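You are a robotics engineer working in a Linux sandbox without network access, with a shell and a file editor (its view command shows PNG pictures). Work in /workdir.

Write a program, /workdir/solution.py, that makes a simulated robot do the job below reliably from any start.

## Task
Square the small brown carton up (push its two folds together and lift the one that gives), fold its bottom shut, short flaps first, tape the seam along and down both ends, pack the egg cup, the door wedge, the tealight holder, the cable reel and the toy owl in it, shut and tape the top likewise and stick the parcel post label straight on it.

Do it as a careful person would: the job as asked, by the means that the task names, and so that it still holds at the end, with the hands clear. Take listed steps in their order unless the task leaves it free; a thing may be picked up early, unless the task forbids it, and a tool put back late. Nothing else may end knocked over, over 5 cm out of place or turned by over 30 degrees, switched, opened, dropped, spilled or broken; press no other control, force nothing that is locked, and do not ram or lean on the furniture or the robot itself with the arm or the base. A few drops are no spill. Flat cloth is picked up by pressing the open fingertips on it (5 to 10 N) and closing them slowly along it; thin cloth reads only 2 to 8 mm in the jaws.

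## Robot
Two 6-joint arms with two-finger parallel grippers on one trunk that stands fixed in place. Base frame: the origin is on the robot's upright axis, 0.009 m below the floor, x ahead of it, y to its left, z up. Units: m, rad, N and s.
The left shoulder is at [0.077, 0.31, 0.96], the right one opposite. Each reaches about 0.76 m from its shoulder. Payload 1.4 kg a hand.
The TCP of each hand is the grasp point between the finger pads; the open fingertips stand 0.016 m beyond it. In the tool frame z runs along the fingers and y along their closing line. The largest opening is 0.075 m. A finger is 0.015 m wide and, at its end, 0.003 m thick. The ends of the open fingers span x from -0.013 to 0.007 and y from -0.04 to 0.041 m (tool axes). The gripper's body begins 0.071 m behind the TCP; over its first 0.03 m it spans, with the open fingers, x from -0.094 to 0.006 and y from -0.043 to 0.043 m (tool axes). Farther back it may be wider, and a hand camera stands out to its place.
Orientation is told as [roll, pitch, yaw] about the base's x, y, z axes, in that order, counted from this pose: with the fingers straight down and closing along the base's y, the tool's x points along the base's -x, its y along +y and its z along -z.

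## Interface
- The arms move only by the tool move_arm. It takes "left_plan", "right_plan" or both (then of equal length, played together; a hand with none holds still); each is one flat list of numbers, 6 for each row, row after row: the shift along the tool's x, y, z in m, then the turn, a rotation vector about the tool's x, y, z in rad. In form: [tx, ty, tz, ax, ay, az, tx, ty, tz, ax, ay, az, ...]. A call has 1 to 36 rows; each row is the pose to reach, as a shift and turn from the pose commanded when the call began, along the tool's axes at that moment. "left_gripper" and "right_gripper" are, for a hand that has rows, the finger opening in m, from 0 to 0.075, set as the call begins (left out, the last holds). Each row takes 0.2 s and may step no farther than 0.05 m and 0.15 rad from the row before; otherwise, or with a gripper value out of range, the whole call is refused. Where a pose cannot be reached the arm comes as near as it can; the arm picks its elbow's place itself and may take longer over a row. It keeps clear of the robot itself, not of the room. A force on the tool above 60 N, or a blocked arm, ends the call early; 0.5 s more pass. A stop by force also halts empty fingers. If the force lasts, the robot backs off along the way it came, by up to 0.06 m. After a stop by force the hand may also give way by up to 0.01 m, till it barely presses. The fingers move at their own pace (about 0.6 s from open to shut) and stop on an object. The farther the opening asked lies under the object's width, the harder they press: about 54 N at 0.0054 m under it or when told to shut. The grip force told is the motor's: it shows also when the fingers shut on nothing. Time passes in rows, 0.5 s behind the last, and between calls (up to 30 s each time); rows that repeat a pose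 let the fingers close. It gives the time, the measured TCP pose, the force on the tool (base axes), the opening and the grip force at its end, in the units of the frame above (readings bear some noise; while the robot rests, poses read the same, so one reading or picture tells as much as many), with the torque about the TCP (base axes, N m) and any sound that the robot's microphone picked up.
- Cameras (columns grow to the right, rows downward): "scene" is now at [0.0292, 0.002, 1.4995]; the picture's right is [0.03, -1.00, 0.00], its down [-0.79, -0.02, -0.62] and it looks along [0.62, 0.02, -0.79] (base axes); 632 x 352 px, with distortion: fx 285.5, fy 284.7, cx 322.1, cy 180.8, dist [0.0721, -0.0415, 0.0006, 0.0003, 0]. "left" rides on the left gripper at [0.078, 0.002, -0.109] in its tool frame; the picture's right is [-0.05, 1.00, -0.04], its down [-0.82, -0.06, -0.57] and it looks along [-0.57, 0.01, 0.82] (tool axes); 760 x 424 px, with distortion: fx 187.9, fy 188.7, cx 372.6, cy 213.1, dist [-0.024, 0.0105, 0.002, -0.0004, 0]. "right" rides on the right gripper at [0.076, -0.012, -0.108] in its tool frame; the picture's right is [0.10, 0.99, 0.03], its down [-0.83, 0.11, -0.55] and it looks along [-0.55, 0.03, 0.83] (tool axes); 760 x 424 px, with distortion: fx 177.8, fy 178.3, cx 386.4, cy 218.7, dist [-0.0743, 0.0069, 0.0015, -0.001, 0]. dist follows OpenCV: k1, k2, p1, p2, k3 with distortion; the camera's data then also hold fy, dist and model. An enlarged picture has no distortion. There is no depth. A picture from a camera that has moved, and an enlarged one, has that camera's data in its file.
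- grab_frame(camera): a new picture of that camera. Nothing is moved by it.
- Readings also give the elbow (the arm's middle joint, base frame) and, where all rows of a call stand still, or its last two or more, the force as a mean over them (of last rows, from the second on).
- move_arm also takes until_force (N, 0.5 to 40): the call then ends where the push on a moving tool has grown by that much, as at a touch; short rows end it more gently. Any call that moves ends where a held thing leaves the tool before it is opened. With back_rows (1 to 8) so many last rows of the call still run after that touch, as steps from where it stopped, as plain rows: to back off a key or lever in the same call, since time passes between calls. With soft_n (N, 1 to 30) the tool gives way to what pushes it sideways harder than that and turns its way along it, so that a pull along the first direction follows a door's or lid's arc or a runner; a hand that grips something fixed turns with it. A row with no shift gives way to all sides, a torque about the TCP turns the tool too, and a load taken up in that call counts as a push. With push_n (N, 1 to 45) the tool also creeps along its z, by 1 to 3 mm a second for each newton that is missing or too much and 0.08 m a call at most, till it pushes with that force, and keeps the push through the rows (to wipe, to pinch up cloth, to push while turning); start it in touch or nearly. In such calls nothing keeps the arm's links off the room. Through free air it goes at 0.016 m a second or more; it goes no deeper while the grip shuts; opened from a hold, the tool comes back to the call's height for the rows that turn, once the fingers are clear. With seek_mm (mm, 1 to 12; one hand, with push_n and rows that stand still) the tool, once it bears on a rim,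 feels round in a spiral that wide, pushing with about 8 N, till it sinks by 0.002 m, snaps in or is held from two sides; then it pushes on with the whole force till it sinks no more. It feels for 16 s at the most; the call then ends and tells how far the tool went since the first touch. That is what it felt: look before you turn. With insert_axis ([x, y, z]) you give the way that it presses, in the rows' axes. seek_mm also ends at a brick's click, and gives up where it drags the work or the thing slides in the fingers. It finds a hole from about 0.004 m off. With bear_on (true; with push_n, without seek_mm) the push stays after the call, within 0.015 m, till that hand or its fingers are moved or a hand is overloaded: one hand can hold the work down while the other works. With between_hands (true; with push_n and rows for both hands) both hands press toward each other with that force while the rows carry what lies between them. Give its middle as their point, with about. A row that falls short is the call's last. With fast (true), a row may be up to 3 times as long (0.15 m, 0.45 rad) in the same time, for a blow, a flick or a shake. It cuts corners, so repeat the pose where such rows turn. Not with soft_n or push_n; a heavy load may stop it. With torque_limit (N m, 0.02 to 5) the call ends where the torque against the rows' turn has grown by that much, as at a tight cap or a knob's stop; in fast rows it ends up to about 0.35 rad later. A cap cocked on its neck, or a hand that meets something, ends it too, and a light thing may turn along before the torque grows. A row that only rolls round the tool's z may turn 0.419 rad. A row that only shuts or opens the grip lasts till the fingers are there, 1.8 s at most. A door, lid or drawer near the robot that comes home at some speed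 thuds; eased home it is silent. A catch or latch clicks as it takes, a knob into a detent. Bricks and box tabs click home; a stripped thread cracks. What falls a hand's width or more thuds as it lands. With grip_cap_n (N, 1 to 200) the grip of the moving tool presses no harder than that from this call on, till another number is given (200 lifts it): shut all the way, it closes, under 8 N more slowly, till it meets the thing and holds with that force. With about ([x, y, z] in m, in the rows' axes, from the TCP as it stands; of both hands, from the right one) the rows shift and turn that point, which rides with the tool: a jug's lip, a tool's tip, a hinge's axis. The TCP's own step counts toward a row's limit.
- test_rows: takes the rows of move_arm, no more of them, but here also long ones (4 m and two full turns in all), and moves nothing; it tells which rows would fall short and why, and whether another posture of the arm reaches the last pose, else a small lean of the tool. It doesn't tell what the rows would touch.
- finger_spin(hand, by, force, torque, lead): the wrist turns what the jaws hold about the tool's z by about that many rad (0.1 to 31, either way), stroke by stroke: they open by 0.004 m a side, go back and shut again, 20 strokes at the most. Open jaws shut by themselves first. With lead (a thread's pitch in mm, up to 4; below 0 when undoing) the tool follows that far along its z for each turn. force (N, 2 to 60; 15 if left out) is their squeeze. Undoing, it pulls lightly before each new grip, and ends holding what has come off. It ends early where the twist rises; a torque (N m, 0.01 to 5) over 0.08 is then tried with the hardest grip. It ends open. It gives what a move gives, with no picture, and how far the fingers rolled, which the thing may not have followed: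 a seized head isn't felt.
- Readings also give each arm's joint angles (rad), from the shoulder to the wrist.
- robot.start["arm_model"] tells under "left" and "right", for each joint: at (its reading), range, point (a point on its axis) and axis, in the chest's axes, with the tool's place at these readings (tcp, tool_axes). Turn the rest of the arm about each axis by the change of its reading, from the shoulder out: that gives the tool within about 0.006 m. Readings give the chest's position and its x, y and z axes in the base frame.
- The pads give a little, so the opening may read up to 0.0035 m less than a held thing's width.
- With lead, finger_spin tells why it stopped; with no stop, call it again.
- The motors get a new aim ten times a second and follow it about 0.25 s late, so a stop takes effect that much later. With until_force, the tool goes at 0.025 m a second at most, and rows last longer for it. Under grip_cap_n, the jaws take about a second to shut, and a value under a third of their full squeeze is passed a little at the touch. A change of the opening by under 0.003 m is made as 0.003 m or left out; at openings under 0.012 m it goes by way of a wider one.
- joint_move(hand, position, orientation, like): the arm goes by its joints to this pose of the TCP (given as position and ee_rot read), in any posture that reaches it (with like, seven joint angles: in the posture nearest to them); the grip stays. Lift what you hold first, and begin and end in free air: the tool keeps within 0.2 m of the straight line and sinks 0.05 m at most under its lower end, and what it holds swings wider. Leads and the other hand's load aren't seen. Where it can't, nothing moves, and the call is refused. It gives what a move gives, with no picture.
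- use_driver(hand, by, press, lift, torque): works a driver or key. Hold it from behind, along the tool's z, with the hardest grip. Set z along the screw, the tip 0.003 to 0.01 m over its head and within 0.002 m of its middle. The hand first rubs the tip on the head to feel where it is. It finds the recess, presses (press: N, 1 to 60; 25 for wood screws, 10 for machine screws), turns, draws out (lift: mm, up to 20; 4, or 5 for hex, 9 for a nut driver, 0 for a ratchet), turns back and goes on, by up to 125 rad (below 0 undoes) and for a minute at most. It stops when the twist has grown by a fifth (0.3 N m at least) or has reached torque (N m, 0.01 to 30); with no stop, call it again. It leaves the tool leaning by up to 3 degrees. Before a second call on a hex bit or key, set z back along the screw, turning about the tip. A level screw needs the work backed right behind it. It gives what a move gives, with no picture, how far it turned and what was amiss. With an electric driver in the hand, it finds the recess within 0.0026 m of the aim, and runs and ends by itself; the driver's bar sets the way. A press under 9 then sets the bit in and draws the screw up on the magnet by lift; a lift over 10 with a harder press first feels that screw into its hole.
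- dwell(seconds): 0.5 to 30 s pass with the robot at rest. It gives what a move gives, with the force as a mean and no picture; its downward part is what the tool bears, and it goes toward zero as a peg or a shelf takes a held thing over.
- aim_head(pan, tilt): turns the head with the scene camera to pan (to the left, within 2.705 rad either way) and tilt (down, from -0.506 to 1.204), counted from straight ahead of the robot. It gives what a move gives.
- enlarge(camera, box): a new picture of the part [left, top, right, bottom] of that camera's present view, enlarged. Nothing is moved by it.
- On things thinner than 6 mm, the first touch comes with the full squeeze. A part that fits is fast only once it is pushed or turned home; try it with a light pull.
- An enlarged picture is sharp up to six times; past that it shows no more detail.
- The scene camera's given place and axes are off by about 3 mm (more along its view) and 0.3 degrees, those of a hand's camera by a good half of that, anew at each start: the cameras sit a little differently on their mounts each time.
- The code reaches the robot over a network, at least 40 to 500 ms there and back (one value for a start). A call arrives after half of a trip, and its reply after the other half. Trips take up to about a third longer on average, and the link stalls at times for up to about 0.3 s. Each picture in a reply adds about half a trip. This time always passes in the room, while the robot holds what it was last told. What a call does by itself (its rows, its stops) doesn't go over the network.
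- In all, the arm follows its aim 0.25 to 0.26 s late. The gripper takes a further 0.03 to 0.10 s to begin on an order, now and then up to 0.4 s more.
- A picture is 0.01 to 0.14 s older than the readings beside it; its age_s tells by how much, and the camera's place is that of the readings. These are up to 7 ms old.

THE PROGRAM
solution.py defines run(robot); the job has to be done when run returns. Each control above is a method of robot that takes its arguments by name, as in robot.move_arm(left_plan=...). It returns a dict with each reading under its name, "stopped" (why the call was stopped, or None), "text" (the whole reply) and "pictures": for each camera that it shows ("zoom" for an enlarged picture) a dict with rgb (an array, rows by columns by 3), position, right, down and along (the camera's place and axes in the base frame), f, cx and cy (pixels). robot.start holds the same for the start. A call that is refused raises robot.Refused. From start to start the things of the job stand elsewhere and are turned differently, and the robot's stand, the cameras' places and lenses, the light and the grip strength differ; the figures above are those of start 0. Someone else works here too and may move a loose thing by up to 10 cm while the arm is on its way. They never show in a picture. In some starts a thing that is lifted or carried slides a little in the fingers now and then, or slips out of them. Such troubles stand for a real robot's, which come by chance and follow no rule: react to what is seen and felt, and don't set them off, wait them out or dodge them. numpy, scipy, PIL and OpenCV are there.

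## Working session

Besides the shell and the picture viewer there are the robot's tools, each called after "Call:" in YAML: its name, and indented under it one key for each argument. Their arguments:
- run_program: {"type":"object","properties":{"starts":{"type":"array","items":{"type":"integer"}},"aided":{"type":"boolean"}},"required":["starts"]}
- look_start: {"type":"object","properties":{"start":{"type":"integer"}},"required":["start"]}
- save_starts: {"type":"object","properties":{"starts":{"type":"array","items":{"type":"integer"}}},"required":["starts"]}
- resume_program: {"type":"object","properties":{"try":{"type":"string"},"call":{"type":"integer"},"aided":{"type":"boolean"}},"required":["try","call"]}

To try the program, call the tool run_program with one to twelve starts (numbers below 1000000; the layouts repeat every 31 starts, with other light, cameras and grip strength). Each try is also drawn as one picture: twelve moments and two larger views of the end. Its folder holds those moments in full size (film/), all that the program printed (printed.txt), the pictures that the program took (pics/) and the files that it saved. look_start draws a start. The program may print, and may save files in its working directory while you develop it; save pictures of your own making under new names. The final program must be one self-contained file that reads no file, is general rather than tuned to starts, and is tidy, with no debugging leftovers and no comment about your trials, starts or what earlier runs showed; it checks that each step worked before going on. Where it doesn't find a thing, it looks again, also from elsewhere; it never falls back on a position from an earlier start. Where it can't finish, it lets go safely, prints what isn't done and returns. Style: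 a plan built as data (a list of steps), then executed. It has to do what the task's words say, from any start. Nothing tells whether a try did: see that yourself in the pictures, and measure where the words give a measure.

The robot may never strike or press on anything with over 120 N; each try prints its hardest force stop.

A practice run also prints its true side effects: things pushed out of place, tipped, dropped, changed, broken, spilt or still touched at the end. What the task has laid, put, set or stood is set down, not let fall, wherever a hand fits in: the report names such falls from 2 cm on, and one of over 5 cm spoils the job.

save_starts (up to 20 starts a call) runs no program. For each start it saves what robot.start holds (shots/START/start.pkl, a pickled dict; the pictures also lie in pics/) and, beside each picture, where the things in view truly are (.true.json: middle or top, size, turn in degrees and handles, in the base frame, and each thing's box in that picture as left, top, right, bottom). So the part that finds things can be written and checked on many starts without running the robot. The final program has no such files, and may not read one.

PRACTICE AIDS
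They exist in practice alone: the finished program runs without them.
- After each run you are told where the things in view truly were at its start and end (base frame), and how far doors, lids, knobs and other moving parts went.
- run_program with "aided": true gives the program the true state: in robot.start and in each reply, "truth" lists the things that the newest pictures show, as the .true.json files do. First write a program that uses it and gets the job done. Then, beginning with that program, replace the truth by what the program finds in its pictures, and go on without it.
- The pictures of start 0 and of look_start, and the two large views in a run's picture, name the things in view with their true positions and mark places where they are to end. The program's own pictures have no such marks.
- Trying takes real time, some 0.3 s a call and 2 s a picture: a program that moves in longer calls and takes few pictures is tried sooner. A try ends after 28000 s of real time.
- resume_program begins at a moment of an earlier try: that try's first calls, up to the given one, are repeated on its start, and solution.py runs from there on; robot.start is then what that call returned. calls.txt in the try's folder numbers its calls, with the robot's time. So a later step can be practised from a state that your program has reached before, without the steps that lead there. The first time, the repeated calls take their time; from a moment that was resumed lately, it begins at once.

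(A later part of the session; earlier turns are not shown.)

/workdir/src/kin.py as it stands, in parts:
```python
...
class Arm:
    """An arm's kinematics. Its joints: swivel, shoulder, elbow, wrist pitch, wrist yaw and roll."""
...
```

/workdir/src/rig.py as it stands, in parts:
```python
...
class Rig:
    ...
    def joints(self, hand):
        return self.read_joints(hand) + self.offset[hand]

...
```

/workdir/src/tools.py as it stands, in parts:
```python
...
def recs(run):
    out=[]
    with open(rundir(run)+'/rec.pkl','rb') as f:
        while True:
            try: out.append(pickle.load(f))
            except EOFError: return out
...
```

Call:
run_program:
  starts: [1012,1013,1014,1015,1016,1017,1018,1019,1020,1021,1022,1023]
  aided: true

```text
start 1012: the program ran to its end; ended at 2384 s after 812 calls; force stops 0; side effects: none; picture: runs/072_start1012/film.png
truly, at the start (base frame, m): egg cup middle [0.352, 0.22, 0.771], turned 21.0 degrees; small brown carton inside top [0.306, -0.092, 0.823], turned -98.0 degrees; door wedge middle [0.406, 0.274, 0.764], turned -23.0 degrees; tealight holder middle [0.427, 0.113, 0.764], turned -125.0 degrees; cable reel middle [0.438, 0.178, 0.762], turned -116.0 degrees; toy owl middle [0.334, 0.115, 0.769], turned 112.0 degrees; parcel post label middle [0.641, -0.017, 0.82], turned -82.0 degrees; small brown carton left wall middle [0.355, -0.063, 0.753], turned to 2.0 degrees (shut 90.0, open 0.0); small brown carton left bottom flap middle [0.271, -0.051, 0.753], turned to 0.0 degrees (shut 90.0, open 0.0); small brown carton front bottom flap middle [0.263, -0.086, 0.746], turned to 0.0 degrees (shut 90.0, open 0.0); small brown carton left top flap middle [0.439, -0.074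, 0.753], turned to 0.0 degrees (shut 90.0, open 0.0); small brown carton front top flap middle [0.439, -0.109, 0.746], turned to 0.0 degrees (shut 90.0, open 0.0); small brown carton back wall middle [0.331, -0.246, 0.755], turned to 178.0 degrees (shut 90.0, open 0.0); small brown carton back bottom flap middle [0.242, -0.234, 0.755], turned to 0.0 degrees (shut 90.0, open 0.0); small brown carton back top flap middle [0.419, -0.258, 0.755], turned to 0.0 degrees (shut 90.0, open 0.0); order tray middle [0.386, 0.199, 0.752], turned 176.0 degrees
truly, at the end (base frame, m): small brown carton middle [0.457, -0.179, 0.797], turned -85.0 degrees; parcel post label middle [0.353, -0.19, 0.85], turned -174.0 degrees; blue tape gun middle [0.423, -0.534, 0.773], turned -53.0 degrees; small brown carton right wall middle [0.39, -0.298, 0.797], turned to 89.3 degrees (shut 90.0, open 0.0); small brown carton right top flap middle [0.386, -0.26, 0.844], turned to 90.0 degrees (shut 90.0, open 0.0); small brown carton back wall middle [0.304, -0.194, 0.797], turned to 90.7 degrees (shut 90.0, open 0.0); small brown carton back top flap middle [0.342, -0.19, 0.847], turned to 90.3 degrees (shut 90.0, open 0.0)
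truly, parts that move: small brown carton left wall turns from 90 (shut) to 0 (open) degrees: 2 at the start, 2 to 135 on the way, 89.3 at the end; small brown carton left bottom flap turns from 90 (shut) to 0 (open) degrees: 0 at the start, -1 to 161.2 on the way, 89.7 at the end; small brown carton front bottom flap turns from 90 (shut) to 0 (open) degrees: 0 at the start, -1.3 to 90.4 on the way, 90 at the end; small brown carton left top flap turns from 90 (shut) to 0 (open) degrees: 0 at the start, -1.3 to 134.7 on the way, 90 at the end; small brown carton front top flap turns from 90 (shut) to 0 (open) degrees: 0 at the start, -3 to 90.3 on the way, 90.1 at the end; small brown carton back wall turns from 90 (shut) to 0 (open) degrees: 178 at the start, 45 to 178 on the way, 90.7 at the end; small brown carton back bottom flap turns from 90 (shut) to 0 (open) degrees: 0 at the start, -11.9 to 90.5 on the way, 90 at the end; small brown carton back top flap turns from 90 (shut) to 0 (open) degrees: 0 at the start, -14.2 to 90.4 on the way, 90.3 at the end
pack the tealight holder: the tealight holder has slipped out of the hand
pack the cable reel: the move was stopped: stopped in row 5 (right hand): the held thing left the tool; the commanded pose is now the measured one
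The parcel is packed, taped and labelled.

start 1013: the program ran to its end; ended at 2412 s after 806 calls; force stops 0; side effects: none; picture: runs/072_start1013/film.png
truly, at the start (base frame, m): small brown carton middle [0.453, -0.149, 0.74], turned -75.0 degrees; egg cup middle [0.44, 0.137, 0.762], turned 93.0 degrees; small brown carton inside top [0.41, -0.16, 0.817], turned -75.0 degrees; door wedge middle [0.516, 0.278, 0.757], turned 157.0 degrees; tealight holder middle [0.46, 0.215, 0.759], turned 141.0 degrees; cable reel middle [0.521, 0.176, 0.755], turned 17.0 degrees; toy owl middle [0.537, 0.116, 0.763], turned -142.0 degrees; parcel post label middle [0.699, 0.04, 0.813], turned -90.0 degrees; small brown carton left bottom flap middle [0.362, -0.137, 0.746], turned to 0.0 degrees (shut 90.0, open 0.0); small brown carton front bottom flap middle [0.367, -0.172, 0.74], turned to 0.0 degrees (shut 90.0, open 0.0); small brown carton left wall middle [0.444, -0.115, 0.746], turned to 2.0 degrees (shut 90.0, open 0.0); small brown carton back bottom flap middle [0.406, -0.317, 0.749], turned to 0.0 degrees (shut 90.0, open 0.0); small brown carton left top flap middle [0.526, -0.093, 0.746], turned to 0.0 degrees (shut 90.0, open 0.0); small brown carton front top flap middle [0.539, -0.126, 0.74], turned to 0.0 degrees (shut 90.0, open 0.0); small brown carton back wall middle [0.492, -0.294, 0.749], turned to 178.0 degrees (shut 90.0, open 0.0); small brown carton back top flap middle [0.578, -0.27, 0.749], turned to 0.0 degrees (shut 90.0, open 0.0)
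truly, at the end (base frame, m): small brown carton middle [0.467, -0.184, 0.791], turned -84.0 degrees; toy owl middle [0.358, -0.236, 0.766], turned 65.0 degrees; parcel post label middle [0.347, -0.194, 0.844], turned 6.0 degrees; small brown carton right wall middle [0.401, -0.302, 0.791], turned to 90.3 degrees (shut 90.0, open 0.0); small brown carton right top flap middle [0.398, -0.264, 0.837], turned to 90.0 degrees (shut 90.0, open 0.0); small brown carton back wall middle [0.314, -0.198, 0.791], turned to 89.7 degrees (shut 90.0, open 0.0); small brown carton back top flap middle [0.352, -0.194, 0.841], turned to 90.3 degrees (shut 90.0, open 0.0)
truly, parts that move: small brown carton left bottom flap turns from 90 (shut) to 0 (open) degrees: 0 at the start, -0.1 to 153.5 on the way, 89.7 at the end; small brown carton front bottom flap turns from 90 (shut) to 0 (open) degrees: 0 at the start, -1.9 to 90.4 on the way, 90 at the end; small brown carton left wall turns from 90 (shut) to 0 (open) degrees: 2 at the start, 2 to 135 on the way, 90.3 at the end; small brown carton back bottom flap turns from 90 (shut) to 0 (open) degrees: 0 at the start, -17.7 to 90.5 on the way, 90 at the end; small brown carton left top flap turns from 90 (shut) to 0 (open) degrees: 0 at the start, -2.6 to 139.9 on the way, 90 at the end; small brown carton front top flap turns from 90 (shut) to 0 (open) degrees: 0 at the start, -0.7 to 90.3 on the way, 90.2 at the end; small brown carton back wall turns from 90 (shut) to 0 (open) degrees: 178 at the start, 45 to 178 on the way, 89.7 at the end; small brown carton back top flap turns from 90 (shut) to 0 (open) degrees: 0 at the start, -13.9 to 90.4 on the way, 90.3 at the end
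The parcel is packed, taped and labelled.

start 1014: the program ran to its end; ended at 1454 s after 464 calls; force stops 0; side effects: none; picture: runs/072_start1014/film.png
truly, at the start (base frame, m): small brown carton middle [0.393, -0.171, 0.732], turned -75.0 degrees; egg cup middle [0.484, 0.1, 0.753], turned 12.0 degrees; small brown carton inside top [0.35, -0.183, 0.808], turned -75.0 degrees; door wedge middle [0.343, 0.149, 0.749], turned 41.0 degrees; tealight holder middle [0.37, 0.08, 0.75], turned -138.0 degrees; cable reel middle [0.426, 0.146, 0.746], turned 11.0 degrees; toy owl middle [0.447, 0.05, 0.753], turned -59.0 degrees; parcel post label middle [0.629, -0.025, 0.805], turned -102.0 degrees; small brown carton left wall middle [0.384, -0.137, 0.738], turned to 2.0 degrees (shut 90.0, open 0.0); small brown carton left bottom flap middle [0.302, -0.16, 0.738], turned to 0.0 degrees (shut 90.0, open 0.0); small brown carton front bottom flap middle [0.307, -0.195, 0.732], turned to 0.0 degrees (shut 90.0, open 0.0); small brown carton left top flap middle [0.465, -0.115, 0.738], turned to 0.0 degrees (shut 90.0, open 0.0); small brown carton front top flap middle [0.478, -0.148, 0.732], turned to 0.0 degrees (shut 90.0, open 0.0); small brown carton back wall middle [0.432, -0.316, 0.741], turned to 178.0 degrees (shut 90.0, open 0.0); small brown carton back bottom flap middle [0.347, -0.339, 0.741], turned to 0.0 degrees (shut 90.0, open 0.0); small brown carton back top flap middle [0.518, -0.292, 0.741], turned to 0.0 degrees (shut 90.0, open 0.0)
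truly, at the end (base frame, m): small brown carton middle [0.359, -0.257, 0.732], turned 93.0 degrees; egg cup middle [0.484, 0.104, 0.753], turned 13.0 degrees; small brown carton inside top [0.404, -0.254, 0.808], turned 93.0 degrees; door wedge middle [0.342, 0.151, 0.749], turned 42.0 degrees; tealight holder middle [0.37, 0.083, 0.75], turned -137.0 degrees; cable reel middle [0.425, 0.149, 0.746], turned 11.0 degrees; toy owl middle [0.448, 0.054, 0.753], turned -59.0 degrees; parcel post label middle [0.63, -0.024, 0.805], turned -103.0 degrees; small brown carton left top flap middle [0.28, -0.374, 0.809], turned to 1.2 degrees (shut 90.0, open 0.0); small brown carton back top flap middle [0.271, -0.265, 0.885], turned to 0.8 degrees (shut 90.0, open 0.0); small brown carton left wall middle [0.365, -0.37, 0.809], turned to 91.4 degrees (shut 90.0, open 0.0); small brown carton back wall middle [0.359, -0.261, 0.885], turned to 88.6 degrees (shut 90.0, open 0.0); small brown carton left bottom flap middle [0.405, -0.33, 0.81], turned to 97.0 degrees (shut 90.0, open 0.0); small brown carton front top flap middle [0.27, -0.261, 0.732], turned to 0.2 degrees (shut 90.0, open 0.0); blue tape gun middle [0.387, -0.731, 0.759], turned -120.0 degrees; small brown carton back bottom flap middle [0.41, -0.258, 0.847], turned to 90.6 degrees (shut 90.0, open 0.0)
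truly, parts that move: small brown carton left wall turns from 90 (shut) to 0 (open) degrees: 2 at the start, 2 to 135 on the way, 91.4 at the end; small brown carton left bottom flap turns from 90 (shut) to 0 (open) degrees: 0 at the start, -0.7 to 160.9 on the way, 97 at the end; small brown carton front bottom flap turns from 90 (shut) to 0 (open) degrees: 0 at the start, -1.3 to 90.5 on the way, 90.4 at the end; small brown carton left top flap turns from 90 (shut) to 0 (open) degrees: 0 at the start, 0 to 9.9 on the way, 1.2 at the end; small brown carton front top flap turns from 90 (shut) to 0 (open) degrees: 0 at the start, -0.2 to 2.2 on the way, 0.2 at the end; small brown carton back wall turns from 90 (shut) to 0 (open) degrees: 178 at the start, 45 to 178 on the way, 88.6 at the end; small brown carton back bottom flap turns from 90 (shut) to 0 (open) degrees: 0 at the start, -15.2 to 90.7 on the way, 90.6 at the end; small brown carton back top flap turns from 90 (shut) to 0 (open) degrees: 0 at the start, -1.3 to 2 on the way, 0.8 at the end
calibrate the right hand: the move was stopped: out of reach
turn the carton over: the move was stopped: out of reach
turn the carton over: the move was stopped: out of reach
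turn the carton over: the move was stopped: out of reach
turn the carton over: the move was stopped: out of reach
turn the carton over: the move was stopped: out of reach
turn the carton over: the move was stopped: out of reach
turn the carton over: the move was stopped: out of reach
turn the carton over: the move was stopped: out of reach
turn the carton over: the move was stopped: out of reach
turn the carton over: the move was stopped: out of reach
Not done: turn the carton over; pack the egg cup; pack the door wedge; pack the tealight holder; pack the cable reel; pack the toy owl; fold the short top flaps; fold the long top flaps; tape the top seam from one end; turn the carton end for end; tape the top seam from the other end; stick the label on; put the tape gun back.

start 1015: the program ran to its end; ended at 2576 s after 899 calls; force stops 0; side effects: none; picture: runs/072_start1015/film.png
truly, at the start (base frame, m): small brown carton middle [0.488, -0.156, 0.739], turned -108.0 degrees; egg cup middle [0.573, 0.132, 0.761], turned -161.0 degrees; small brown carton inside top [0.446, -0.142, 0.816], turned -108.0 degrees; door wedge middle [0.49, 0.157, 0.756], turned 135.0 degrees; tealight holder middle [0.637, 0.215, 0.758], turned -145.0 degrees; cable reel middle [0.537, 0.188, 0.753], turned 13.0 degrees; toy owl middle [0.658, 0.153, 0.761], turned 85.0 degrees; parcel post label middle [0.754, -0.112, 0.812], turned -123.0 degrees; small brown carton back bottom flap middle [0.357, -0.271, 0.748], turned to 0.0 degrees (shut 90.0, open 0.0); small brown carton front bottom flap middle [0.404, -0.128, 0.739], turned to 0.0 degrees (shut 90.0, open 0.0); small brown carton left bottom flap middle [0.418, -0.096, 0.745], turned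 to 0.0 degrees (shut 90.0, open 0.0); small brown carton right bottom flap middle [0.35, -0.305, 0.741], turned to -0.0 degrees (shut 90.0, open 0.0); small brown carton back wall middle [0.442, -0.298, 0.748], turned to 178.0 degrees (shut 90.0, open 0.0); small brown carton left wall middle [0.499, -0.122, 0.745], turned to 2.0 degrees (shut 90.0, open 0.0); small brown carton back top flap middle [0.526, -0.326, 0.748], turned to 0.0 degrees (shut 90.0, open 0.0); small brown carton front top flap middle [0.573, -0.183, 0.739], turned to 0.0 degrees (shut 90.0, open 0.0)
truly, at the end (base frame, m): small brown carton middle [0.498, -0.187, 0.79], turned -92.0 degrees; toy owl middle [0.379, -0.231, 0.764], turned -72.0 degrees; parcel post label middle [0.39, -0.181, 0.843], turned -2.0 degrees; small brown carton right wall middle [0.418, -0.297, 0.79], turned to 89.7 degrees (shut 90.0, open 0.0); small brown carton right top flap middle [0.419, -0.259, 0.836], turned to 90.0 degrees (shut 90.0, open 0.0)
truly, parts that move: small brown carton back bottom flap turns from 90 (shut) to 0 (open) degrees: 0 at the start, -17 to 90.5 on the way, 90 at the end; small brown carton front bottom flap turns from 90 (shut) to 0 (open) degrees: 0 at the start, -2.7 to 90.4 on the way, 90 at the end; small brown carton left bottom flap turns from 90 (shut) to 0 (open) degrees: 0 at the start, -0.5 to 158 on the way, 89.7 at the end; small brown carton right bottom flap turns from 90 (shut) to 0 (open) degrees: -0 at the start, -0 to 146.2 on the way, 89.7 at the end; small brown carton back wall turns from 90 (shut) to 0 (open) degrees: 178 at the start, 45 to 178 on the way, 90.3 at the end; small brown carton left wall turns from 90 (shut) to 0 (open) degrees: 2 at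 the start, 2 to 135 on the way, 89.7 at the end; small brown carton back top flap turns from 90 (shut) to 0 (open) degrees: 0 at the start, -15.3 to 90.4 on the way, 90.3 at the end; small brown carton front top flap turns from 90 (shut) to 0 (open) degrees: 0 at the start, -1.1 to 90.3 on the way, 90 at the end
calibrate the left hand: the left hand does not find the carton where the head saw it
tape the bottom seam from the other end: the move was stopped: stopped in row 4 (right hand): the held thing left the tool; the commanded pose is now the measured one
pack the door wedge: the door wedge is not in the hand
pack the tealight holder: the tealight holder is not in the hand
The parcel is packed, taped and labelled.

start 1016: the program ran to its end; ended at 2472 s after 832 calls; force stops 0; side effects: none; picture: runs/072_start1016/film.png
truly, at the start (base frame, m): small brown carton middle [0.395, -0.141, 0.745], turned -87.0 degrees; egg cup middle [0.504, 0.074, 0.768], turned 45.0 degrees; small brown carton inside top [0.35, -0.144, 0.821], turned -87.0 degrees; door wedge middle [0.489, 0.22, 0.763], turned 176.0 degrees; tealight holder middle [0.516, 0.152, 0.762], turned 101.0 degrees; cable reel middle [0.445, 0.138, 0.759], turned 48.0 degrees; toy owl middle [0.417, 0.086, 0.766], turned 142.0 degrees; parcel post label middle [0.666, -0.142, 0.818], turned -81.0 degrees; small brown carton left bottom flap middle [0.308, -0.11, 0.751], turned to 0.0 degrees (shut 90.0, open 0.0); small brown carton front bottom flap middle [0.306, -0.146, 0.745], turned to 0.0 degrees (shut 90.0, open 0.0); small brown carton left wall middle [0.393, -0.106, 0.751], turned to 2.0 degrees (shut 90.0, open 0.0); small brown carton back bottom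 flap middle [0.314, -0.295, 0.754], turned to 0.0 degrees (shut 90.0, open 0.0); small brown carton back wall middle [0.402, -0.291, 0.754], turned to 178.0 degrees (shut 90.0, open 0.0); small brown carton left top flap middle [0.478, -0.102, 0.751], turned to 0.0 degrees (shut 90.0, open 0.0); small brown carton front top flap middle [0.484, -0.137, 0.745], turned to 0.0 degrees (shut 90.0, open 0.0); small brown carton back top flap middle [0.491, -0.287, 0.754], turned to 0.0 degrees (shut 90.0, open 0.0)
truly, at the end (base frame, m): small brown carton middle [0.439, -0.192, 0.795], turned -93.0 degrees; parcel post label middle [0.666, -0.142, 0.818], turned -81.0 degrees; small brown carton right wall middle [0.357, -0.299, 0.795], turned to 90.0 degrees (shut 90.0, open 0.0); small brown carton right top flap middle [0.359, -0.261, 0.842], turned to 90.0 degrees (shut 90.0, open 0.0); blue tape gun middle [0.309, -0.781, 0.772], turned -122.0 degrees; small brown carton back top flap middle [0.324, -0.185, 0.846], turned to 90.3 degrees (shut 90.0, open 0.0); small brown carton back wall middle [0.286, -0.183, 0.795], turned to 90.0 degrees (shut 90.0, open 0.0)
truly, parts that move: small brown carton left bottom flap turns from 90 (shut) to 0 (open) degrees: 0 at the start, 0 to 156.5 on the way, 89.7 at the end; small brown carton front bottom flap turns from 90 (shut) to 0 (open) degrees: 0 at the start, -1.8 to 90.6 on the way, 90 at the end; small brown carton left wall turns from 90 (shut) to 0 (open) degrees: 2 at the start, 2 to 135 on the way, 90 at the end; small brown carton back bottom flap turns from 90 (shut) to 0 (open) degrees: 0 at the start, -8 to 90.7 on the way, 90 at the end; small brown carton back wall turns from 90 (shut) to 0 (open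) degrees: 178 at the start, 45 to 178 on the way, 90 at the end; small brown carton left top flap turns from 90 (shut) to 0 (open) degrees: 0 at the start, -3.7 to 138.1 on the way, 90 at the end; small brown carton front top flap turns from 90 (shut) to 0 (open) degrees: 0 at the start, -1.4 to 90.3 on the way, 90.3 at the end; small brown carton back top flap turns from 90 (shut) to 0 (open) degrees: 0 at the start, -1.4 to 90.4 on the way, 90.3 at the end
tape the top seam from the other end: the tape gun has slid in the hand
tape the top seam from the other end: the tape gun is not to be seen
tape the top seam from the other end: the tape gun is not to be seen
tape the top seam from the other end: the tape gun is not to be seen
tape the top seam from the other end: the tape gun is not to be seen
tape the top seam from the other end: the tape gun lies out of reach
tape the top seam from the other end: the tape gun is not to be seen
tape the top seam from the other end: the tape gun is not to be seen
tape the top seam from the other end: the tape gun is not to be seen
tape the top seam from the other end: the tape gun is not to be seen
Not done: tape the top seam from the other end; stick the label on; put the tape gun back.

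start 1017: the program ran to its end; ended at 2715 s after 933 calls; force stops 0; side effects: order gun is still touched; picture: runs/072_start1017/film.png
truly, at the start (base frame, m): small brown carton middle [0.502, -0.166, 0.738], turned -102.0 degrees; egg cup middle [0.568, 0.148, 0.762], turned -91.0 degrees; small brown carton inside top [0.459, -0.156, 0.815], turned -102.0 degrees; door wedge middle [0.62, 0.126, 0.758], turned -123.0 degrees; tealight holder middle [0.48, 0.115, 0.757], turned -164.0 degrees; cable reel middle [0.538, 0.093, 0.753], turned -146.0 degrees; toy owl middle [0.479, 0.214, 0.759], turned 14.0 degrees; parcel post label middle [0.753, -0.085, 0.812], turned -91.0 degrees; small brown carton left bottom flap middle [0.427, -0.114, 0.745], turned to 0.0 degrees (shut 90.0, open 0.0); small brown carton front bottom flap middle [0.416, -0.147, 0.738], turned to 0.0 degrees (shut 90.0, open 0.0); small brown carton back bottom flap middle [0.385, -0.294, 0.747], turned to 0.0 degrees (shut 90.0, open 0.0); small brown carton left wall middle [0.51, -0.131, 0.745], turned to 2.0 degrees (shut 90.0, open 0.0); small brown carton right bottom flap middle [0.381, -0.329, 0.741], turned to -0.0 degrees (shut 90.0, open 0.0); small brown carton back wall middle [0.472, -0.312, 0.747], turned to 178.0 degrees (shut 90.0, open 0.0); small brown carton left top flap middle [0.593, -0.149, 0.745], turned to 0.0 degrees (shut 90.0, open 0.0); small brown carton front top flap middle [0.589, -0.184, 0.738], turned to 0.0 degrees (shut 90.0, open 0.0)
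truly, at the end (base frame, m): small brown carton middle [0.551, -0.189, 0.789], turned -86.0 degrees; small brown carton inside top [0.474, -0.195, 0.744], turned -86.0 degrees; toy owl middle [0.435, -0.226, 0.761], turned 51.0 degrees; parcel post label middle [0.753, -0.085, 0.812], turned -91.0 degrees; blue tape gun middle [0.517, -0.748, 0.986], turned -115.0 degrees; small brown carton left top flap middle [0.468, -0.121, 0.835], turned to 91.2 degrees (shut 90.0, open 0.0); small brown carton left wall middle [0.465, -0.083, 0.789], turned to 90.4 degrees (shut 90.0, open 0.0); small brown carton back top flap middle [0.436, -0.197, 0.839], turned to 90.4 degrees (shut 90.0, open 0.0); small brown carton front top flap middle [0.513, -0.192, 0.84], turned to 89.9 degrees (shut 90.0, open 0.0); small brown carton back wall middle [0.397, -0.2, 0.789], turned to 89.6 degrees (shut 90.0, open 0.0); small brown carton right top flap middle [0.48, -0.268, 0.835], turned to 90.9 degrees (shut 90.0, open 0.0); order tray middle [0.548, 0.134, 0.744], turned 71.0 degrees; small brown carton right wall middle [0.483, -0.306, 0.789], turned to 90.4 degrees (shut 90.0, open 0.0); label feeder middle [0.779, -0.086, 0.774], turned -91.0 degrees
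truly, parts that move: small brown carton left bottom flap turns from 90 (shut) to 0 (open) degrees: 0 at the start, 0 to 145.1 on the way, 89.7 at the end; small brown carton front bottom flap turns from 90 (shut) to 0 (open) degrees: 0 at the start, -0.3 to 90.5 on the way, 90 at the end; small brown carton back bottom flap turns from 90 (shut) to 0 (open) degrees: 0 at the start, -16.5 to 90.4 on the way, 90 at the end; small brown carton left wall turns from 90 (shut) to 0 (open) degrees: 2 at the start, 2 to 135 on the way, 90.4 at the end; small brown carton right bottom flap turns from 90 (shut) to 0 (open) degrees: -0 at the start, -0.3 to 154.6 on the way, 89.7 at the end; small brown carton back wall turns from 90 (shut) to 0 (open) degrees: 178 at the start, 45 to 178 on the way, 89.6 at the end; small brown carton left top flap turns from 90 (shut) to 0 (open) degrees: 0 at the start, -2.8 to 143.1 on the way, 91.2 at the end; small brown carton front top flap turns from 90 (shut) to 0 (open) degrees: 0 at the start, -1.6 to 90.3 on the way, 89.9 at the end
tape the bottom seam from the other end: the move was stopped: stopped in row 20 (right hand): the held thing left the tool; the commanded pose is now the measured one
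pack the tealight holder: the tealight holder is not in the hand
tape the top seam from one end: the move was stopped: stopped in row 26 (right hand): the held thing left the tool; the commanded pose is now the measured one
tape the top seam from the other end: the move was stopped: stopped in row 27 (right hand): the arm was blocked; the commanded pose is now the measured one
tape the top seam from the other end: the move was stopped: out of reach
tape the top seam from the other end: the move was stopped: out of reach
tape the top seam from the other end: the move was stopped: out of reach
tape the top seam from the other end: the move was stopped: out of reach
tape the top seam from the other end: the move was stopped: out of reach
tape the top seam from the other end: the move was stopped: out of reach
tape the top seam from the other end: the move was stopped: out of reach
tape the top seam from the other end: the move was stopped: out of reach
tape the top seam from the other end: the move was stopped: out of reach
let go: the move was stopped: out of reach
let go: the move was stopped: out of reach
let go: the move was stopped: out of reach
let go: the move was stopped: out of reach
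let go: the move was stopped: out of reach
let go: the move was stopped: out of reach
let go: the move was stopped: out of reach
let go: the move was stopped: out of reach
let go: the move was stopped: out of reach
let go: the move was stopped: out of reach
Not done: tape the top seam from the other end; stick the label on; put the tape gun back.

start 1018: the program ran to its end; ended at 1383 s after 489 calls; force stops 0; side effects: none; picture: runs/072_start1018/film.png
truly, at the start (base frame, m): small brown carton middle [0.493, -0.22, 0.749], turned -82.0 degrees; egg cup middle [0.583, 0.066, 0.773], turned -121.0 degrees; small brown carton inside top [0.448, -0.227, 0.826], turned -82.0 degrees; door wedge middle [0.723, 0.182, 0.766], turned -21.0 degrees; tealight holder middle [0.641, 0.165, 0.766], turned 80.0 degrees; cable reel middle [0.69, 0.116, 0.765], turned -115.0 degrees; toy owl middle [0.648, 0.03, 0.771], turned -59.0 degrees; parcel post label middle [0.726, -0.19, 0.823], turned -96.0 degrees; small brown carton back bottom flap middle [0.426, -0.381, 0.758], turned to 0.0 degrees (shut 90.0, open 0.0); small brown carton back wall middle [0.514, -0.369, 0.758], turned to 178.0 degrees (shut 90.0, open 0.0); small brown carton front bottom flap middle [0.405, -0.233, 0.749], turned to 0.0 degrees (shut 90.0, open 0.0); blue tape gun middle [0.526, -0.594, 0.776], turned 6.0 degrees; small brown carton left bottom flap middle [0.404, -0.197, 0.756], turned to 0.0 degrees (shut 90.0, open 0.0); small brown carton back top flap middle [0.602, -0.356, 0.758], turned to 0.0 degrees (shut 90.0, open 0.0); small brown carton left wall middle [0.488, -0.186, 0.756], turned to 2.0 degrees (shut 90.0, open 0.0)
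truly, at the end (base frame, m): small brown carton middle [0.316, -0.338, 0.8], turned 93.0 degrees; egg cup middle [0.386, -0.334, 0.773], turned 126.0 degrees; door wedge middle [0.723, 0.182, 0.766], turned -21.0 degrees; tealight holder middle [0.641, 0.165, 0.766], turned 80.0 degrees; cable reel middle [0.69, 0.116, 0.765], turned -115.0 degrees; toy owl middle [0.648, 0.03, 0.771], turned -59.0 degrees; parcel post label middle [0.726, -0.19, 0.823], turned -96.0 degrees; small brown carton front top flap middle [0.317, -0.338, 0.889], turned to 1.2 degrees (shut 90.0, open 0.0); small brown carton left top flap middle [0.399, -0.445, 0.885], turned to 0.0 degrees (shut 90.0, open 0.0); small brown carton left wall middle [0.399, -0.445, 0.8], turned to 89.7 degrees (shut 90.0, open 0.0); small brown carton left bottom flap middle [0.397, -0.407, 0.753], turned to 90.0 degrees (shut 90.0, open 0.0); blue tape gun middle [0.402, -0.704, 0.776], turned -122.0 degrees; small brown carton right top flap middle [0.387, -0.221, 0.885], turned to -0.0 degrees (shut 90.0, open 0.0); small brown carton back top flap middle [0.469, -0.329, 0.889], turned to 0.5 degrees (shut 90.0, open 0.0)
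truly, parts that move: small brown carton back bottom flap turns from 90 (shut) to 0 (open) degrees: 0 at the start, -17.8 to 90.4 on the way, 90.3 at the end; small brown carton back wall turns from 90 (shut) to 0 (open) degrees: 178 at the start, 45 to 178 on the way, 90.3 at the end; small brown carton front bottom flap turns from 90 (shut) to 0 (open) degrees: 0 at the start, -1.4 to 90.4 on the way, 90.3 at the end; small brown carton left bottom flap turns from 90 (shut) to 0 (open) degrees: 0 at the start, -0.7 to 149 on the way, 90 at the end; small brown carton back top flap turns from 90 (shut) to 0 (open) degrees: 0 at the start, -13.1 to 1.4 on the way, 0.5 at the end; small brown carton left wall turns from 90 (shut) to 0 (open) degrees: 2 at the start, 2 to 135 on the way, 89.7 at the end; small brown carton left top flap turns from 90 (shut) to 0 (open) degrees: 0 at the start, 0 to 0 on the way, 0 at the end; small brown carton front top flap turns from 90 (shut) to 0 (open) degrees: 0 at the start, 0 to 2.9 on the way, 1.2 at the end
pack the door wedge: the door wedge has been moved
pack the door wedge: the left arm cannot reach there
pack the door wedge: the door wedge has been moved
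pack the door wedge: the left arm cannot reach there
pack the door wedge: the door wedge has been moved
pack the door wedge: the left arm cannot reach there
pack the door wedge: the door wedge has been moved
pack the door wedge: the left arm cannot reach there
pack the door wedge: the door wedge has been moved
pack the door wedge: the left arm cannot reach there
Not done: pack the door wedge; pack the tealight holder; pack the cable reel; pack the toy owl; fold the short top flaps; fold the long top flaps; tape the top seam from one end; turn the carton end for end; tape the top seam from the other end; stick the label on; put the tape gun back.

start 1019: the program ran to its end; ended at 2590 s after 916 calls; force stops 0; side effects: none; picture: runs/072_start1019/film.png
truly, at the start (base frame, m): small brown carton middle [0.435, -0.118, 0.738], turned -90.0 degrees; egg cup middle [0.447, 0.188, 0.76], turned 20.0 degrees; small brown carton inside top [0.391, -0.118, 0.814], turned -90.0 degrees; door wedge middle [0.608, 0.197, 0.756], turned 66.0 degrees; tealight holder middle [0.543, 0.119, 0.755], turned 110.0 degrees; cable reel middle [0.543, 0.202, 0.752], turned 62.0 degrees; toy owl middle [0.461, 0.125, 0.76], turned -75.0 degrees; parcel post label middle [0.652, -0.018, 0.811], turned -83.0 degrees; small brown carton back bottom flap middle [0.345, -0.268, 0.747], turned to 0.0 degrees (shut 90.0, open 0.0); small brown carton back wall middle [0.434, -0.268, 0.747], turned to 178.0 degrees (shut 90.0, open 0.0); blue tape gun middle [0.534, -0.486, 0.765], turned 44.0 degrees; small brown carton back top flap middle [0.523, -0.269, 0.747], turned to 0.0 degrees (shut 90.0, open 0.0); small brown carton front bottom flap middle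 [0.347, -0.118, 0.738], turned to 0.0 degrees (shut 90.0, open 0.0)
truly, at the end (base frame, m): small brown carton middle [0.482, -0.179, 0.788], turned -83.0 degrees; small brown carton inside top [0.406, -0.187, 0.744], turned -83.0 degrees; parcel post label middle [0.371, -0.193, 0.841], turned -172.0 degrees; small brown carton right top flap middle [0.414, -0.26, 0.835], turned to 90.0 degrees (shut 90.0, open 0.0); small brown carton right wall middle [0.418, -0.298, 0.788], turned to 90.1 degrees (shut 90.0, open 0.0)
truly, parts that move: small brown carton back bottom flap turns from 90 (shut) to 0 (open) degrees: 0 at the start, -17.4 to 90.6 on the way, 90 at the end; small brown carton back wall turns from 90 (shut) to 0 (open) degrees: 178 at the start, 45 to 178 on the way, 89.9 at the end; small brown carton back top flap turns from 90 (shut) to 0 (open) degrees: 0 at the start, -20.6 to 90.4 on the way, 90.3 at the end; small brown carton front bottom flap turns from 90 (shut) to 0 (open) degrees: 0 at the start, -1.1 to 90.4 on the way, 90 at the end; small brown carton left bottom flap turns from 90 (shut) to 0 (open) degrees: 0 at the start, -0.1 to 161.5 on the way, 89.7 at the end; small brown carton left wall turns from 90 (shut) to 0 (open) degrees: 2 at the start, 2 to 135 on the way, 90.1 at the end; small brown carton left top flap turns from 90 (shut) to 0 (open) degrees: 0 at the start, -2.8 to 136.8 on the way, 90 at the end; small brown carton front top flap turns from 90 (shut) to 0 (open) degrees: 0 at the start, -0.9 to 90.3 on the way, 89.7 at the end
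pack the door wedge: the door wedge has been moved
pack the door wedge: the door wedge has been moved
pack the door wedge: the move was stopped: stopped in row 6 (right hand): the held thing left the tool; the commanded pose is now the measured one
put the tape gun back: the move was stopped: stopped in row 23 (right hand): the held thing left the tool; the commanded pose is now the measured one
put the tape gun back: the move was stopped: stopped in row 3 (right hand): the held thing left the tool; the commanded pose is now the measured one
put the tape gun back: the move was stopped: stopped in row 30 (right hand): the held thing left the tool; the commanded pose is now the measured one
put the tape gun back: the tape gun has been moved
put the tape gun back: the tape gun lies out of reach
put the tape gun back: the tape gun lies out of reach
put the tape gun back: the tape gun lies out of reach
put the tape gun back: the tape gun has been moved
put the tape gun back: the tape gun lies out of reach
put the tape gun back: the tape gun lies out of reach
Not done: put the tape gun back.

start 1020: the program ran to its end; ended at 2395 s after 768 calls; force stops 0; side effects: none; picture: runs/072_start1020/film.png
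truly, at the start (base frame, m): small brown carton middle [0.423, -0.161, 0.751], turned -94.0 degrees; egg cup middle [0.494, 0.279, 0.774], turned -18.0 degrees; small brown carton inside top [0.379, -0.158, 0.827], turned -94.0 degrees; door wedge middle [0.466, 0.145, 0.769], turned 161.0 degrees; tealight holder middle [0.457, 0.222, 0.769], turned 97.0 degrees; cable reel middle [0.551, 0.193, 0.766], turned -161.0 degrees; toy owl middle [0.55, 0.287, 0.773], turned 104.0 degrees; parcel post label middle [0.65, -0.051, 0.824], turned -89.0 degrees; small brown carton left bottom flap middle [0.341, -0.12, 0.757], turned to 0.0 degrees (shut 90.0, open 0.0); small brown carton front bottom flap middle [0.335, -0.155, 0.751], turned to 0.0 degrees (shut 90.0, open 0.0); small brown carton left wall middle [0.426, -0.126, 0.757], turned to 2.0 degrees (shut 90.0, open 0.0); small brown carton back bottom flap middle [0.324, -0.305, 0.76], turned to 0.0 degrees (shut 90.0, open 0.0); small brown carton back wall middle [0.412, -0.311, 0.76], turned to 178.0 degrees (shut 90.0, open 0.0); small brown carton left top flap middle [0.51, -0.132, 0.757], turned to 0.0 degrees (shut 90.0, open 0.0); small brown carton front top flap middle [0.512, -0.168, 0.751], turned to 0.0 degrees (shut 90.0, open 0.0); small brown carton back top flap middle [0.501, -0.317, 0.76], turned to 0.0 degrees (shut 90.0, open 0.0)
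truly, at the end (base frame, m): small brown carton middle [0.464, -0.183, 0.801], turned -83.0 degrees; parcel post label middle [0.356, -0.197, 0.854], turned -171.0 degrees; small brown carton right top flap middle [0.397, -0.265, 0.848], turned to 90.0 degrees (shut 90.0, open 0.0); small brown carton right wall middle [0.401, -0.303, 0.801], turned to 89.9 degrees (shut 90.0, open 0.0); small brown carton back wall middle [0.312, -0.201, 0.801], turned to 90.1 degrees (shut 90.0, open 0.0); small brown carton back top flap middle [0.35, -0.196, 0.852], turned to 90.3 degrees (shut 90.0, open 0.0)
truly, parts that move: small brown carton left bottom flap turns from 90 (shut) to 0 (open) degrees: 0 at the start, -0.5 to 157.3 on the way, 89.7 at the end; small brown carton front bottom flap turns from 90 (shut) to 0 (open) degrees: 0 at the start, -0.2 to 90.7 on the way, 90 at the end; small brown carton left wall turns from 90 (shut) to 0 (open) degrees: 2 at the start, 2 to 135 on the way, 89.9 at the end; small brown carton back bottom flap turns from 90 (shut) to 0 (open) degrees: 0 at the start, -17.8 to 90.7 on the way, 90 at the end; small brown carton back wall turns from 90 (shut) to 0 (open) degrees: 178 at the start, 45 to 178 on the way, 90.1 at the end; small brown carton left top flap turns from 90 (shut) to 0 (open) degrees: 0 at the start, -3.2 to 136.8 on the way, 90 at the end; small brown carton front top flap turns from 90 (shut) to 0 (open) degrees: 0 at the start, -1.1 to 90.3 on the way, 90 at the end; small brown carton back top flap turns from 90 (shut) to 0 (open) degrees: 0 at the start, -8.5 to 90.4 on the way, 90.3 at the end
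The parcel is packed, taped and labelled.

start 1021: the program ran to its end; ended at 2503 s after 842 calls; force stops 0; side effects: none; picture: runs/072_start1021/film.png
truly, at the start (base frame, m): small brown carton middle [0.419, -0.26, 0.733], turned -90.0 degrees; egg cup middle [0.476, -0.035, 0.758], turned -42.0 degrees; small brown carton inside top [0.374, -0.26, 0.81], turned -90.0 degrees; door wedge middle [0.589, 0.042, 0.751], turned -61.0 degrees; tealight holder middle [0.511, 0.079, 0.75], turned -79.0 degrees; cable reel middle [0.539, 0.008, 0.747], turned 138.0 degrees; toy owl middle [0.458, 0.041, 0.754], turned -49.0 degrees; parcel post label middle [0.644, -0.213, 0.806], turned -94.0 degrees; small brown carton left bottom flap middle [0.334, -0.225, 0.739], turned to 0.0 degrees (shut 90.0, open 0.0); small brown carton front bottom flap middle [0.33, -0.26, 0.733], turned to 0.0 degrees (shut 90.0, open 0.0); small brown carton left wall middle [0.419, -0.225, 0.739], turned to 2.0 degrees (shut 90.0, open 0.0); small brown carton back bottom flap middle [0.329, -0.41, 0.742], turned to 0.0 degrees (shut 90.0, open 0.0); small brown carton back wall middle [0.418, -0.41, 0.742], turned to 178.0 degrees (shut 90.0, open 0.0); small brown carton left top flap middle [0.504, -0.225, 0.739], turned to 0.0 degrees (shut 90.0, open 0.0); small brown carton front top flap middle [0.508, -0.26, 0.733], turned to 0.0 degrees (shut 90.0, open 0.0); small brown carton back top flap middle [0.507, -0.41, 0.742], turned to 0.0 degrees (shut 90.0, open 0.0)
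truly, at the end (base frame, m): small brown carton middle [0.337, -0.201, 0.784], turned 84.0 degrees; small brown carton inside top [0.413, -0.209, 0.739], turned 84.0 degrees; door wedge middle [0.451, -0.28, 0.755], turned -93.0 degrees; tealight holder middle [0.391, -0.139, 0.754], turned -75.0 degrees; cable reel middle [0.38, -0.279, 0.75], turned -10.0 degrees; toy owl middle [0.46, -0.155, 0.757], turned 34.0 degrees; parcel post label middle [0.644, -0.213, 0.806], turned -94.0 degrees; blue tape gun middle [0.352, -0.743, 0.76], turned -129.0 degrees; small brown carton left wall middle [0.402, -0.319, 0.784], turned to 89.3 degrees (shut 90.0, open 0.0); small brown carton left top flap middle [0.405, -0.281, 0.832], turned to 86.7 degrees (shut 90.0, open 0.0); small brown carton front top flap middle [0.36, -0.203, 0.865], turned to 37.5 degrees (shut 90.0, open 0.0)
truly, parts that move: small brown carton left bottom flap turns from 90 (shut) to 0 (open) degrees: 0 at the start, -1.1 to 160.7 on the way, 89.7 at the end; small brown carton front bottom flap turns from 90 (shut) to 0 (open) degrees: 0 at the start, -1.6 to 90.5 on the way, 90 at the end; small brown carton left wall turns from 90 (shut) to 0 (open) degrees: 2 at the start, 2 to 135 on the way, 89.3 at the end; small brown carton back bottom flap turns from 90 (shut) to 0 (open) degrees: 0 at the start, -10.7 to 90.7 on the way, 90 at the end; small brown carton back wall turns from 90 (shut) to 0 (open) degrees: 178 at the start, 45 to 178 on the way, 90.7 at the end; small brown carton left top flap turns from 90 (shut) to 0 (open) degrees: 0 at the start, -1.1 to 133.4 on the way, 86.7 at the end; small brown carton front top flap turns from 90 (shut) to 0 (open) degrees: 0 at the start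, -1.5 to 65.9 on the way, 37.5 at the end; small brown carton back top flap turns from 90 (shut) to 0 (open) degrees: 0 at the start, -14.4 to 91.2 on the way, 53.5 at the end
fold the long top flaps: the move was stopped: out of reach
fold the long top flaps: the move was stopped: out of reach
fold the long top flaps: a fingertip has slipped off its flap
fold the long top flaps: a fingertip has slipped off its flap
fold the long top flaps: a fingertip has slipped off its flap
fold the long top flaps: a flap does not give
fold the long top flaps: a fingertip has slipped off its flap
fold the long top flaps: the long flaps have sprung back
fold the long top flaps: a fingertip has slipped off its flap
fold the long top flaps: a fingertip has slipped off its flap
Not done: fold the long top flaps; tape the top seam from one end; turn the carton end for end; tape the top seam from the other end; stick the label on; put the tape gun back.

start 1022: the program ran to its end; ended at 2842 s after 852 calls; force stops 0; side effects: none; picture: runs/072_start1022/film.png
truly, at the start (base frame, m): small brown carton middle [0.461, -0.049, 0.742], turned -92.0 degrees; egg cup middle [0.553, 0.235, 0.765], turned 95.0 degrees; small brown carton inside top [0.416, -0.047, 0.818], turned -92.0 degrees; door wedge middle [0.646, 0.319, 0.761], turned 136.0 degrees; tealight holder middle [0.558, 0.305, 0.76], turned 80.0 degrees; cable reel middle [0.612, 0.268, 0.756], turned -44.0 degrees; toy owl middle [0.495, 0.26, 0.763], turned -51.0 degrees; parcel post label middle [0.695, 0.044, 0.815], turned -86.0 degrees; small brown carton front bottom flap middle [0.372, -0.046, 0.742], turned to 0.0 degrees (shut 90.0, open 0.0); small brown carton left bottom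 flap middle [0.377, -0.011, 0.748], turned to 0.0 degrees (shut 90.0, open 0.0); small brown carton back bottom flap middle [0.366, -0.195, 0.751], turned to 0.0 degrees (shut 90.0, open 0.0); small brown carton left wall middle [0.462, -0.014, 0.748], turned to 2.0 degrees (shut 90.0, open 0.0); small brown carton back wall middle [0.455, -0.199, 0.751], turned to 178.0 degrees (shut 90.0, open 0.0); small brown carton left top flap middle [0.547, -0.017, 0.748], turned to 0.0 degrees (shut 90.0, open 0.0); small brown carton front top flap middle [0.549, -0.052, 0.742], turned to 0.0 degrees (shut 90.0, open 0.0); small brown carton back top flap middle [0.544, -0.202, 0.751], turned to 0.0 degrees (shut 90.0, open 0.0)
truly, at the end (base frame, m): small brown carton middle [0.515, -0.182, 0.792], turned -85.0 degrees; toy owl middle [0.409, -0.233, 0.767], turned -164.0 degrees; parcel post label middle [0.406, -0.19, 0.845], turned 5.0 degrees
truly, parts that move: small brown carton front bottom flap turns from 90 (shut) to 0 (open) degrees: 0 at the start, -1.5 to 90.5 on the way, 90 at the end; small brown carton left bottom flap turns from 90 (shut) to 0 (open) degrees: 0 at the start, -0.2 to 152.5 on the way, 89.7 at the end; small brown carton back bottom flap turns from 90 (shut) to 0 (open) degrees: 0 at the start, -15.9 to 90.6 on the way, 90 at the end; small brown carton left wall turns from 90 (shut) to 0 (open) degrees: 2 at the start, 2 to 135 on the way, 90.4 at the end; small brown carton back wall turns from 90 (shut) to 0 (open) degrees: 178 at the start, 45 to 178 on the way, 89.6 at the end; small brown carton left top flap turns from 90 (shut) to 0 (open) degrees: 0 at the start, -1.2 to 144.3 on the way, 90 at the end; small brown carton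 front top flap turns from 90 (shut) to 0 (open) degrees: 0 at the start, -1.2 to 90.3 on the way, 89.9 at the end; small brown carton back top flap turns from 90 (shut) to 0 (open) degrees: 0 at the start, -22.5 to 90.6 on the way, 90.3 at the end
tape the bottom seam from the other end: the move was stopped: stopped in row 23 (right hand): the arm was blocked; the commanded pose is now the measured one
tape the bottom seam from the other end: the move was stopped: stopped in row 6 (right hand): the arm was blocked; the commanded pose is now the measured one
The parcel is packed, taped and labelled.

start 1023: the program ran to its end; ended at 1909 s after 659 calls; force stops 0; side effects: none; picture: runs/072_start1023/film.png
truly, at the start (base frame, m): small brown carton middle [0.521, -0.143, 0.751], turned -82.0 degrees; egg cup middle [0.568, 0.104, 0.775], turned 25.0 degrees; small brown carton inside top [0.477, -0.149, 0.827], turned -82.0 degrees; door wedge middle [0.442, 0.177, 0.767], turned 55.0 degrees; tealight holder middle [0.473, 0.108, 0.767], turned -14.0 degrees; cable reel middle [0.508, 0.167, 0.765], turned -167.0 degrees; toy owl middle [0.519, 0.07, 0.772], turned 157.0 degrees; parcel post label middle [0.753, -0.106, 0.824], turned -77.0 degrees; small brown carton back bottom flap middle [0.453, -0.303, 0.76], turned to 0.0 degrees (shut 90.0, open 0.0); small brown carton back wall middle [0.541, -0.291, 0.76], turned to 178.0 degrees (shut 90.0, open 0.0)
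truly, at the end (base frame, m): small brown carton middle [0.392, -0.172, 0.801], turned 85.0 degrees; egg cup middle [0.463, -0.181, 0.775], turned 124.0 degrees; small brown carton inside top [0.468, -0.178, 0.757], turned 85.0 degrees; door wedge middle [0.511, -0.228, 0.771], turned -93.0 degrees; cable reel middle [0.447, -0.233, 0.769], turned -138.0 degrees; toy owl middle [0.501, -0.13, 0.775], turned -57.0 degrees; parcel post label middle [0.753, -0.106, 0.824], turned -77.0 degrees; small brown carton left top flap middle [0.459, -0.288, 0.886], turned to -0.3 degrees (shut 90.0, open 0.0)
truly, parts that move: small brown carton back bottom flap turns from 90 (shut) to 0 (open) degrees: 0 at the start, -14.6 to 90.6 on the way, 90.3 at the end; small brown carton back wall turns from 90 (shut) to 0 (open) degrees: 178 at the start, 45 to 178 on the way, 91.9 at the end; small brown carton left top flap turns from 90 (shut) to 0 (open) degrees: 0 at the start, -0.3 to 1 on the way, -0.3 at the end; small brown carton left wall turns from 90 (shut) to 0 (open) degrees: 2 at the start, 2 to 135 on the way, 88.1 at the end; small brown carton front top flap turns from 90 (shut) to 0 (open) degrees: 0 at the start, -1.5 to 0.7 on the way, 0.3 at the end; small brown carton left bottom flap turns from 90 (shut) to 0 (open) degrees: 0 at the start, -1.1 to 159 on the way, 90 at the end; small brown carton front bottom flap turns from 90 (shut) to 0 (open) degrees: 0 at the start, -1.7 to 90.5 on the way, 90.3 at the end; small brown carton back top flap turns from 90 (shut) to 0 (open) degrees: 0 at the start, -11.7 to 1.7 on the way, -1.2 at the end
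fold the short top flaps: the carton has been moved
fold the short top flaps: the carton has been moved
fold the short top flaps: the carton has been moved
fold the short top flaps: the carton has been moved
fold the short top flaps: the carton has been moved
fold the short top flaps: the carton has been moved
fold the short top flaps: the carton has been moved
fold the short top flaps: the carton has been moved
fold the short top flaps: the carton has been moved
fold the short top flaps: the carton has been moved
Not done: fold the short top flaps; fold the long top flaps; tape the top seam from one end; turn the carton end for end; tape the top seam from the other end; stick the label on; put the tape gun back.
```

```bash
cd /workdir; cd tmp && cat > oor.py <<'E'
import sys,re,glob; sys.path.insert(0,'/workdir/src')
from tools import *
for d in sorted(glob.glob('/workdir/runs/%s_*'%sys.argv[1])):
  R=recs(d.split('/')[-1]); c=0
  for k,r in enumerate(R):
    t=r.get('text','')
    if ('out of reach' in t or 'blocked' in t) and c<5:
        c+=1; a=r.get('args',{}); h='left' if 'left hand out' in t or '(left hand)' in t else 'right'
        m=re.search(r'\(row.*?rad\)|stopped in.*?blocked',t)
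        print(d[-4:],r['n'],h[0],[len(a[x+'_plan'])//6 for x in('left','right') if x+'_plan' in a],m and m.group(0),np.round(r[h+'_position'],3),np.round(Arm(h).joints(r[h+'_joint angles']),2))
E
python3 oor.py 072 | cut -c1-220
```

```text
1014 49 r [27] (row 26: the arm would meet the robot's body; short by 0.004 m and 0.052 rad) [ 0.225 -0.369  0.955] [ 0.46 -0.32  2.47  1.28 -0.65  1.44]
1014 369 r [31] (row 27: the arm would meet the robot's body; short by 0.009 m and 0.052 rad) [ 0.227 -0.278  0.937] [ 1.03 -0.38  2.57  1.   -0.88  0.13]
1014 379 r [31] (row 25: the arm would meet the robot's body; short by 0.004 m and 0.035 rad) [ 0.238 -0.288  0.929] [ 0.85 -0.3   2.52  0.94 -0.83  0.1 ]
1014 389 r [33] (row 29: the arm would meet the robot's body; short by 0.006 m and 0.035 rad) [ 0.232 -0.265  0.934] [ 1.06 -0.34  2.57  0.94 -0.89  0.14]
1014 399 r [33] (row 27: the arm would meet the robot's body; short by 0.012 m and 0.105 rad) [ 0.23  -0.282  0.937] [ 0.99 -0.37  2.57  0.98 -0.88  0.13]
1017 874 r [27] stopped in row 27 (right hand): the arm was blocked [ 0.628 -0.559  0.946] [-0.57  1.31  0.06  1.03  0.65  0.36]
1017 877 r [19] (row 5: joint 3 at its end (1 is at the shoulder); short by 0.011 m and 0.052 rad) [ 0.592 -0.598  0.935] [-0.59  1.28  0.07  1.17  0.47  0.68]
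1017 880 r [12] (row 3: joint 3 at its end (1 is at the shoulder); short by 0.011 m and 0.052 rad) [ 0.578 -0.62   0.934] [-0.59  1.26  0.09  1.21  0.35  0.93]
1017 883 r [10] (row 3: joint 3 at its end (1 is at the shoulder); short by 0.024 m and 0.105 rad) [ 0.567 -0.637  0.938] [-0.59  1.27  0.05  1.26  0.24  1.12]
1017 886 r [8] (row 3: joint 3 at its end (1 is at the shoulder); short by 0.03 m and 0.122 rad) [ 0.554 -0.651  0.929] [-0.58  1.29  0.05  1.3   0.12  1.31]
1021 561 l [3, 3] (row 2: the arm would meet the other arm; short by 0.005 m and 0.017 rad) [ 0.285 -0.215  0.827] [-1.2   0.75  1.62 -0.06  0.03 -0.39]
1021 570 r [24] (row 18: the arm would meet the robot's body; short by 0.005 m and 0.0 rad) [ 0.195 -0.363  0.857] [-1.13  0.64  2.21  1.18  0.58 -0.09]
1022 296 r [23] stopped in row 23 (right hand): the arm was blocked [ 0.512 -0.519  1.092] [-0.71  1.    0.09  1.53  0.96  0.32]
1022 303 r [6] stopped in row 6 (right hand): the arm was blocked [ 0.504 -0.576  0.77 ] [-0.44  1.59  0.01  1.56 -0.09  1.44]
```

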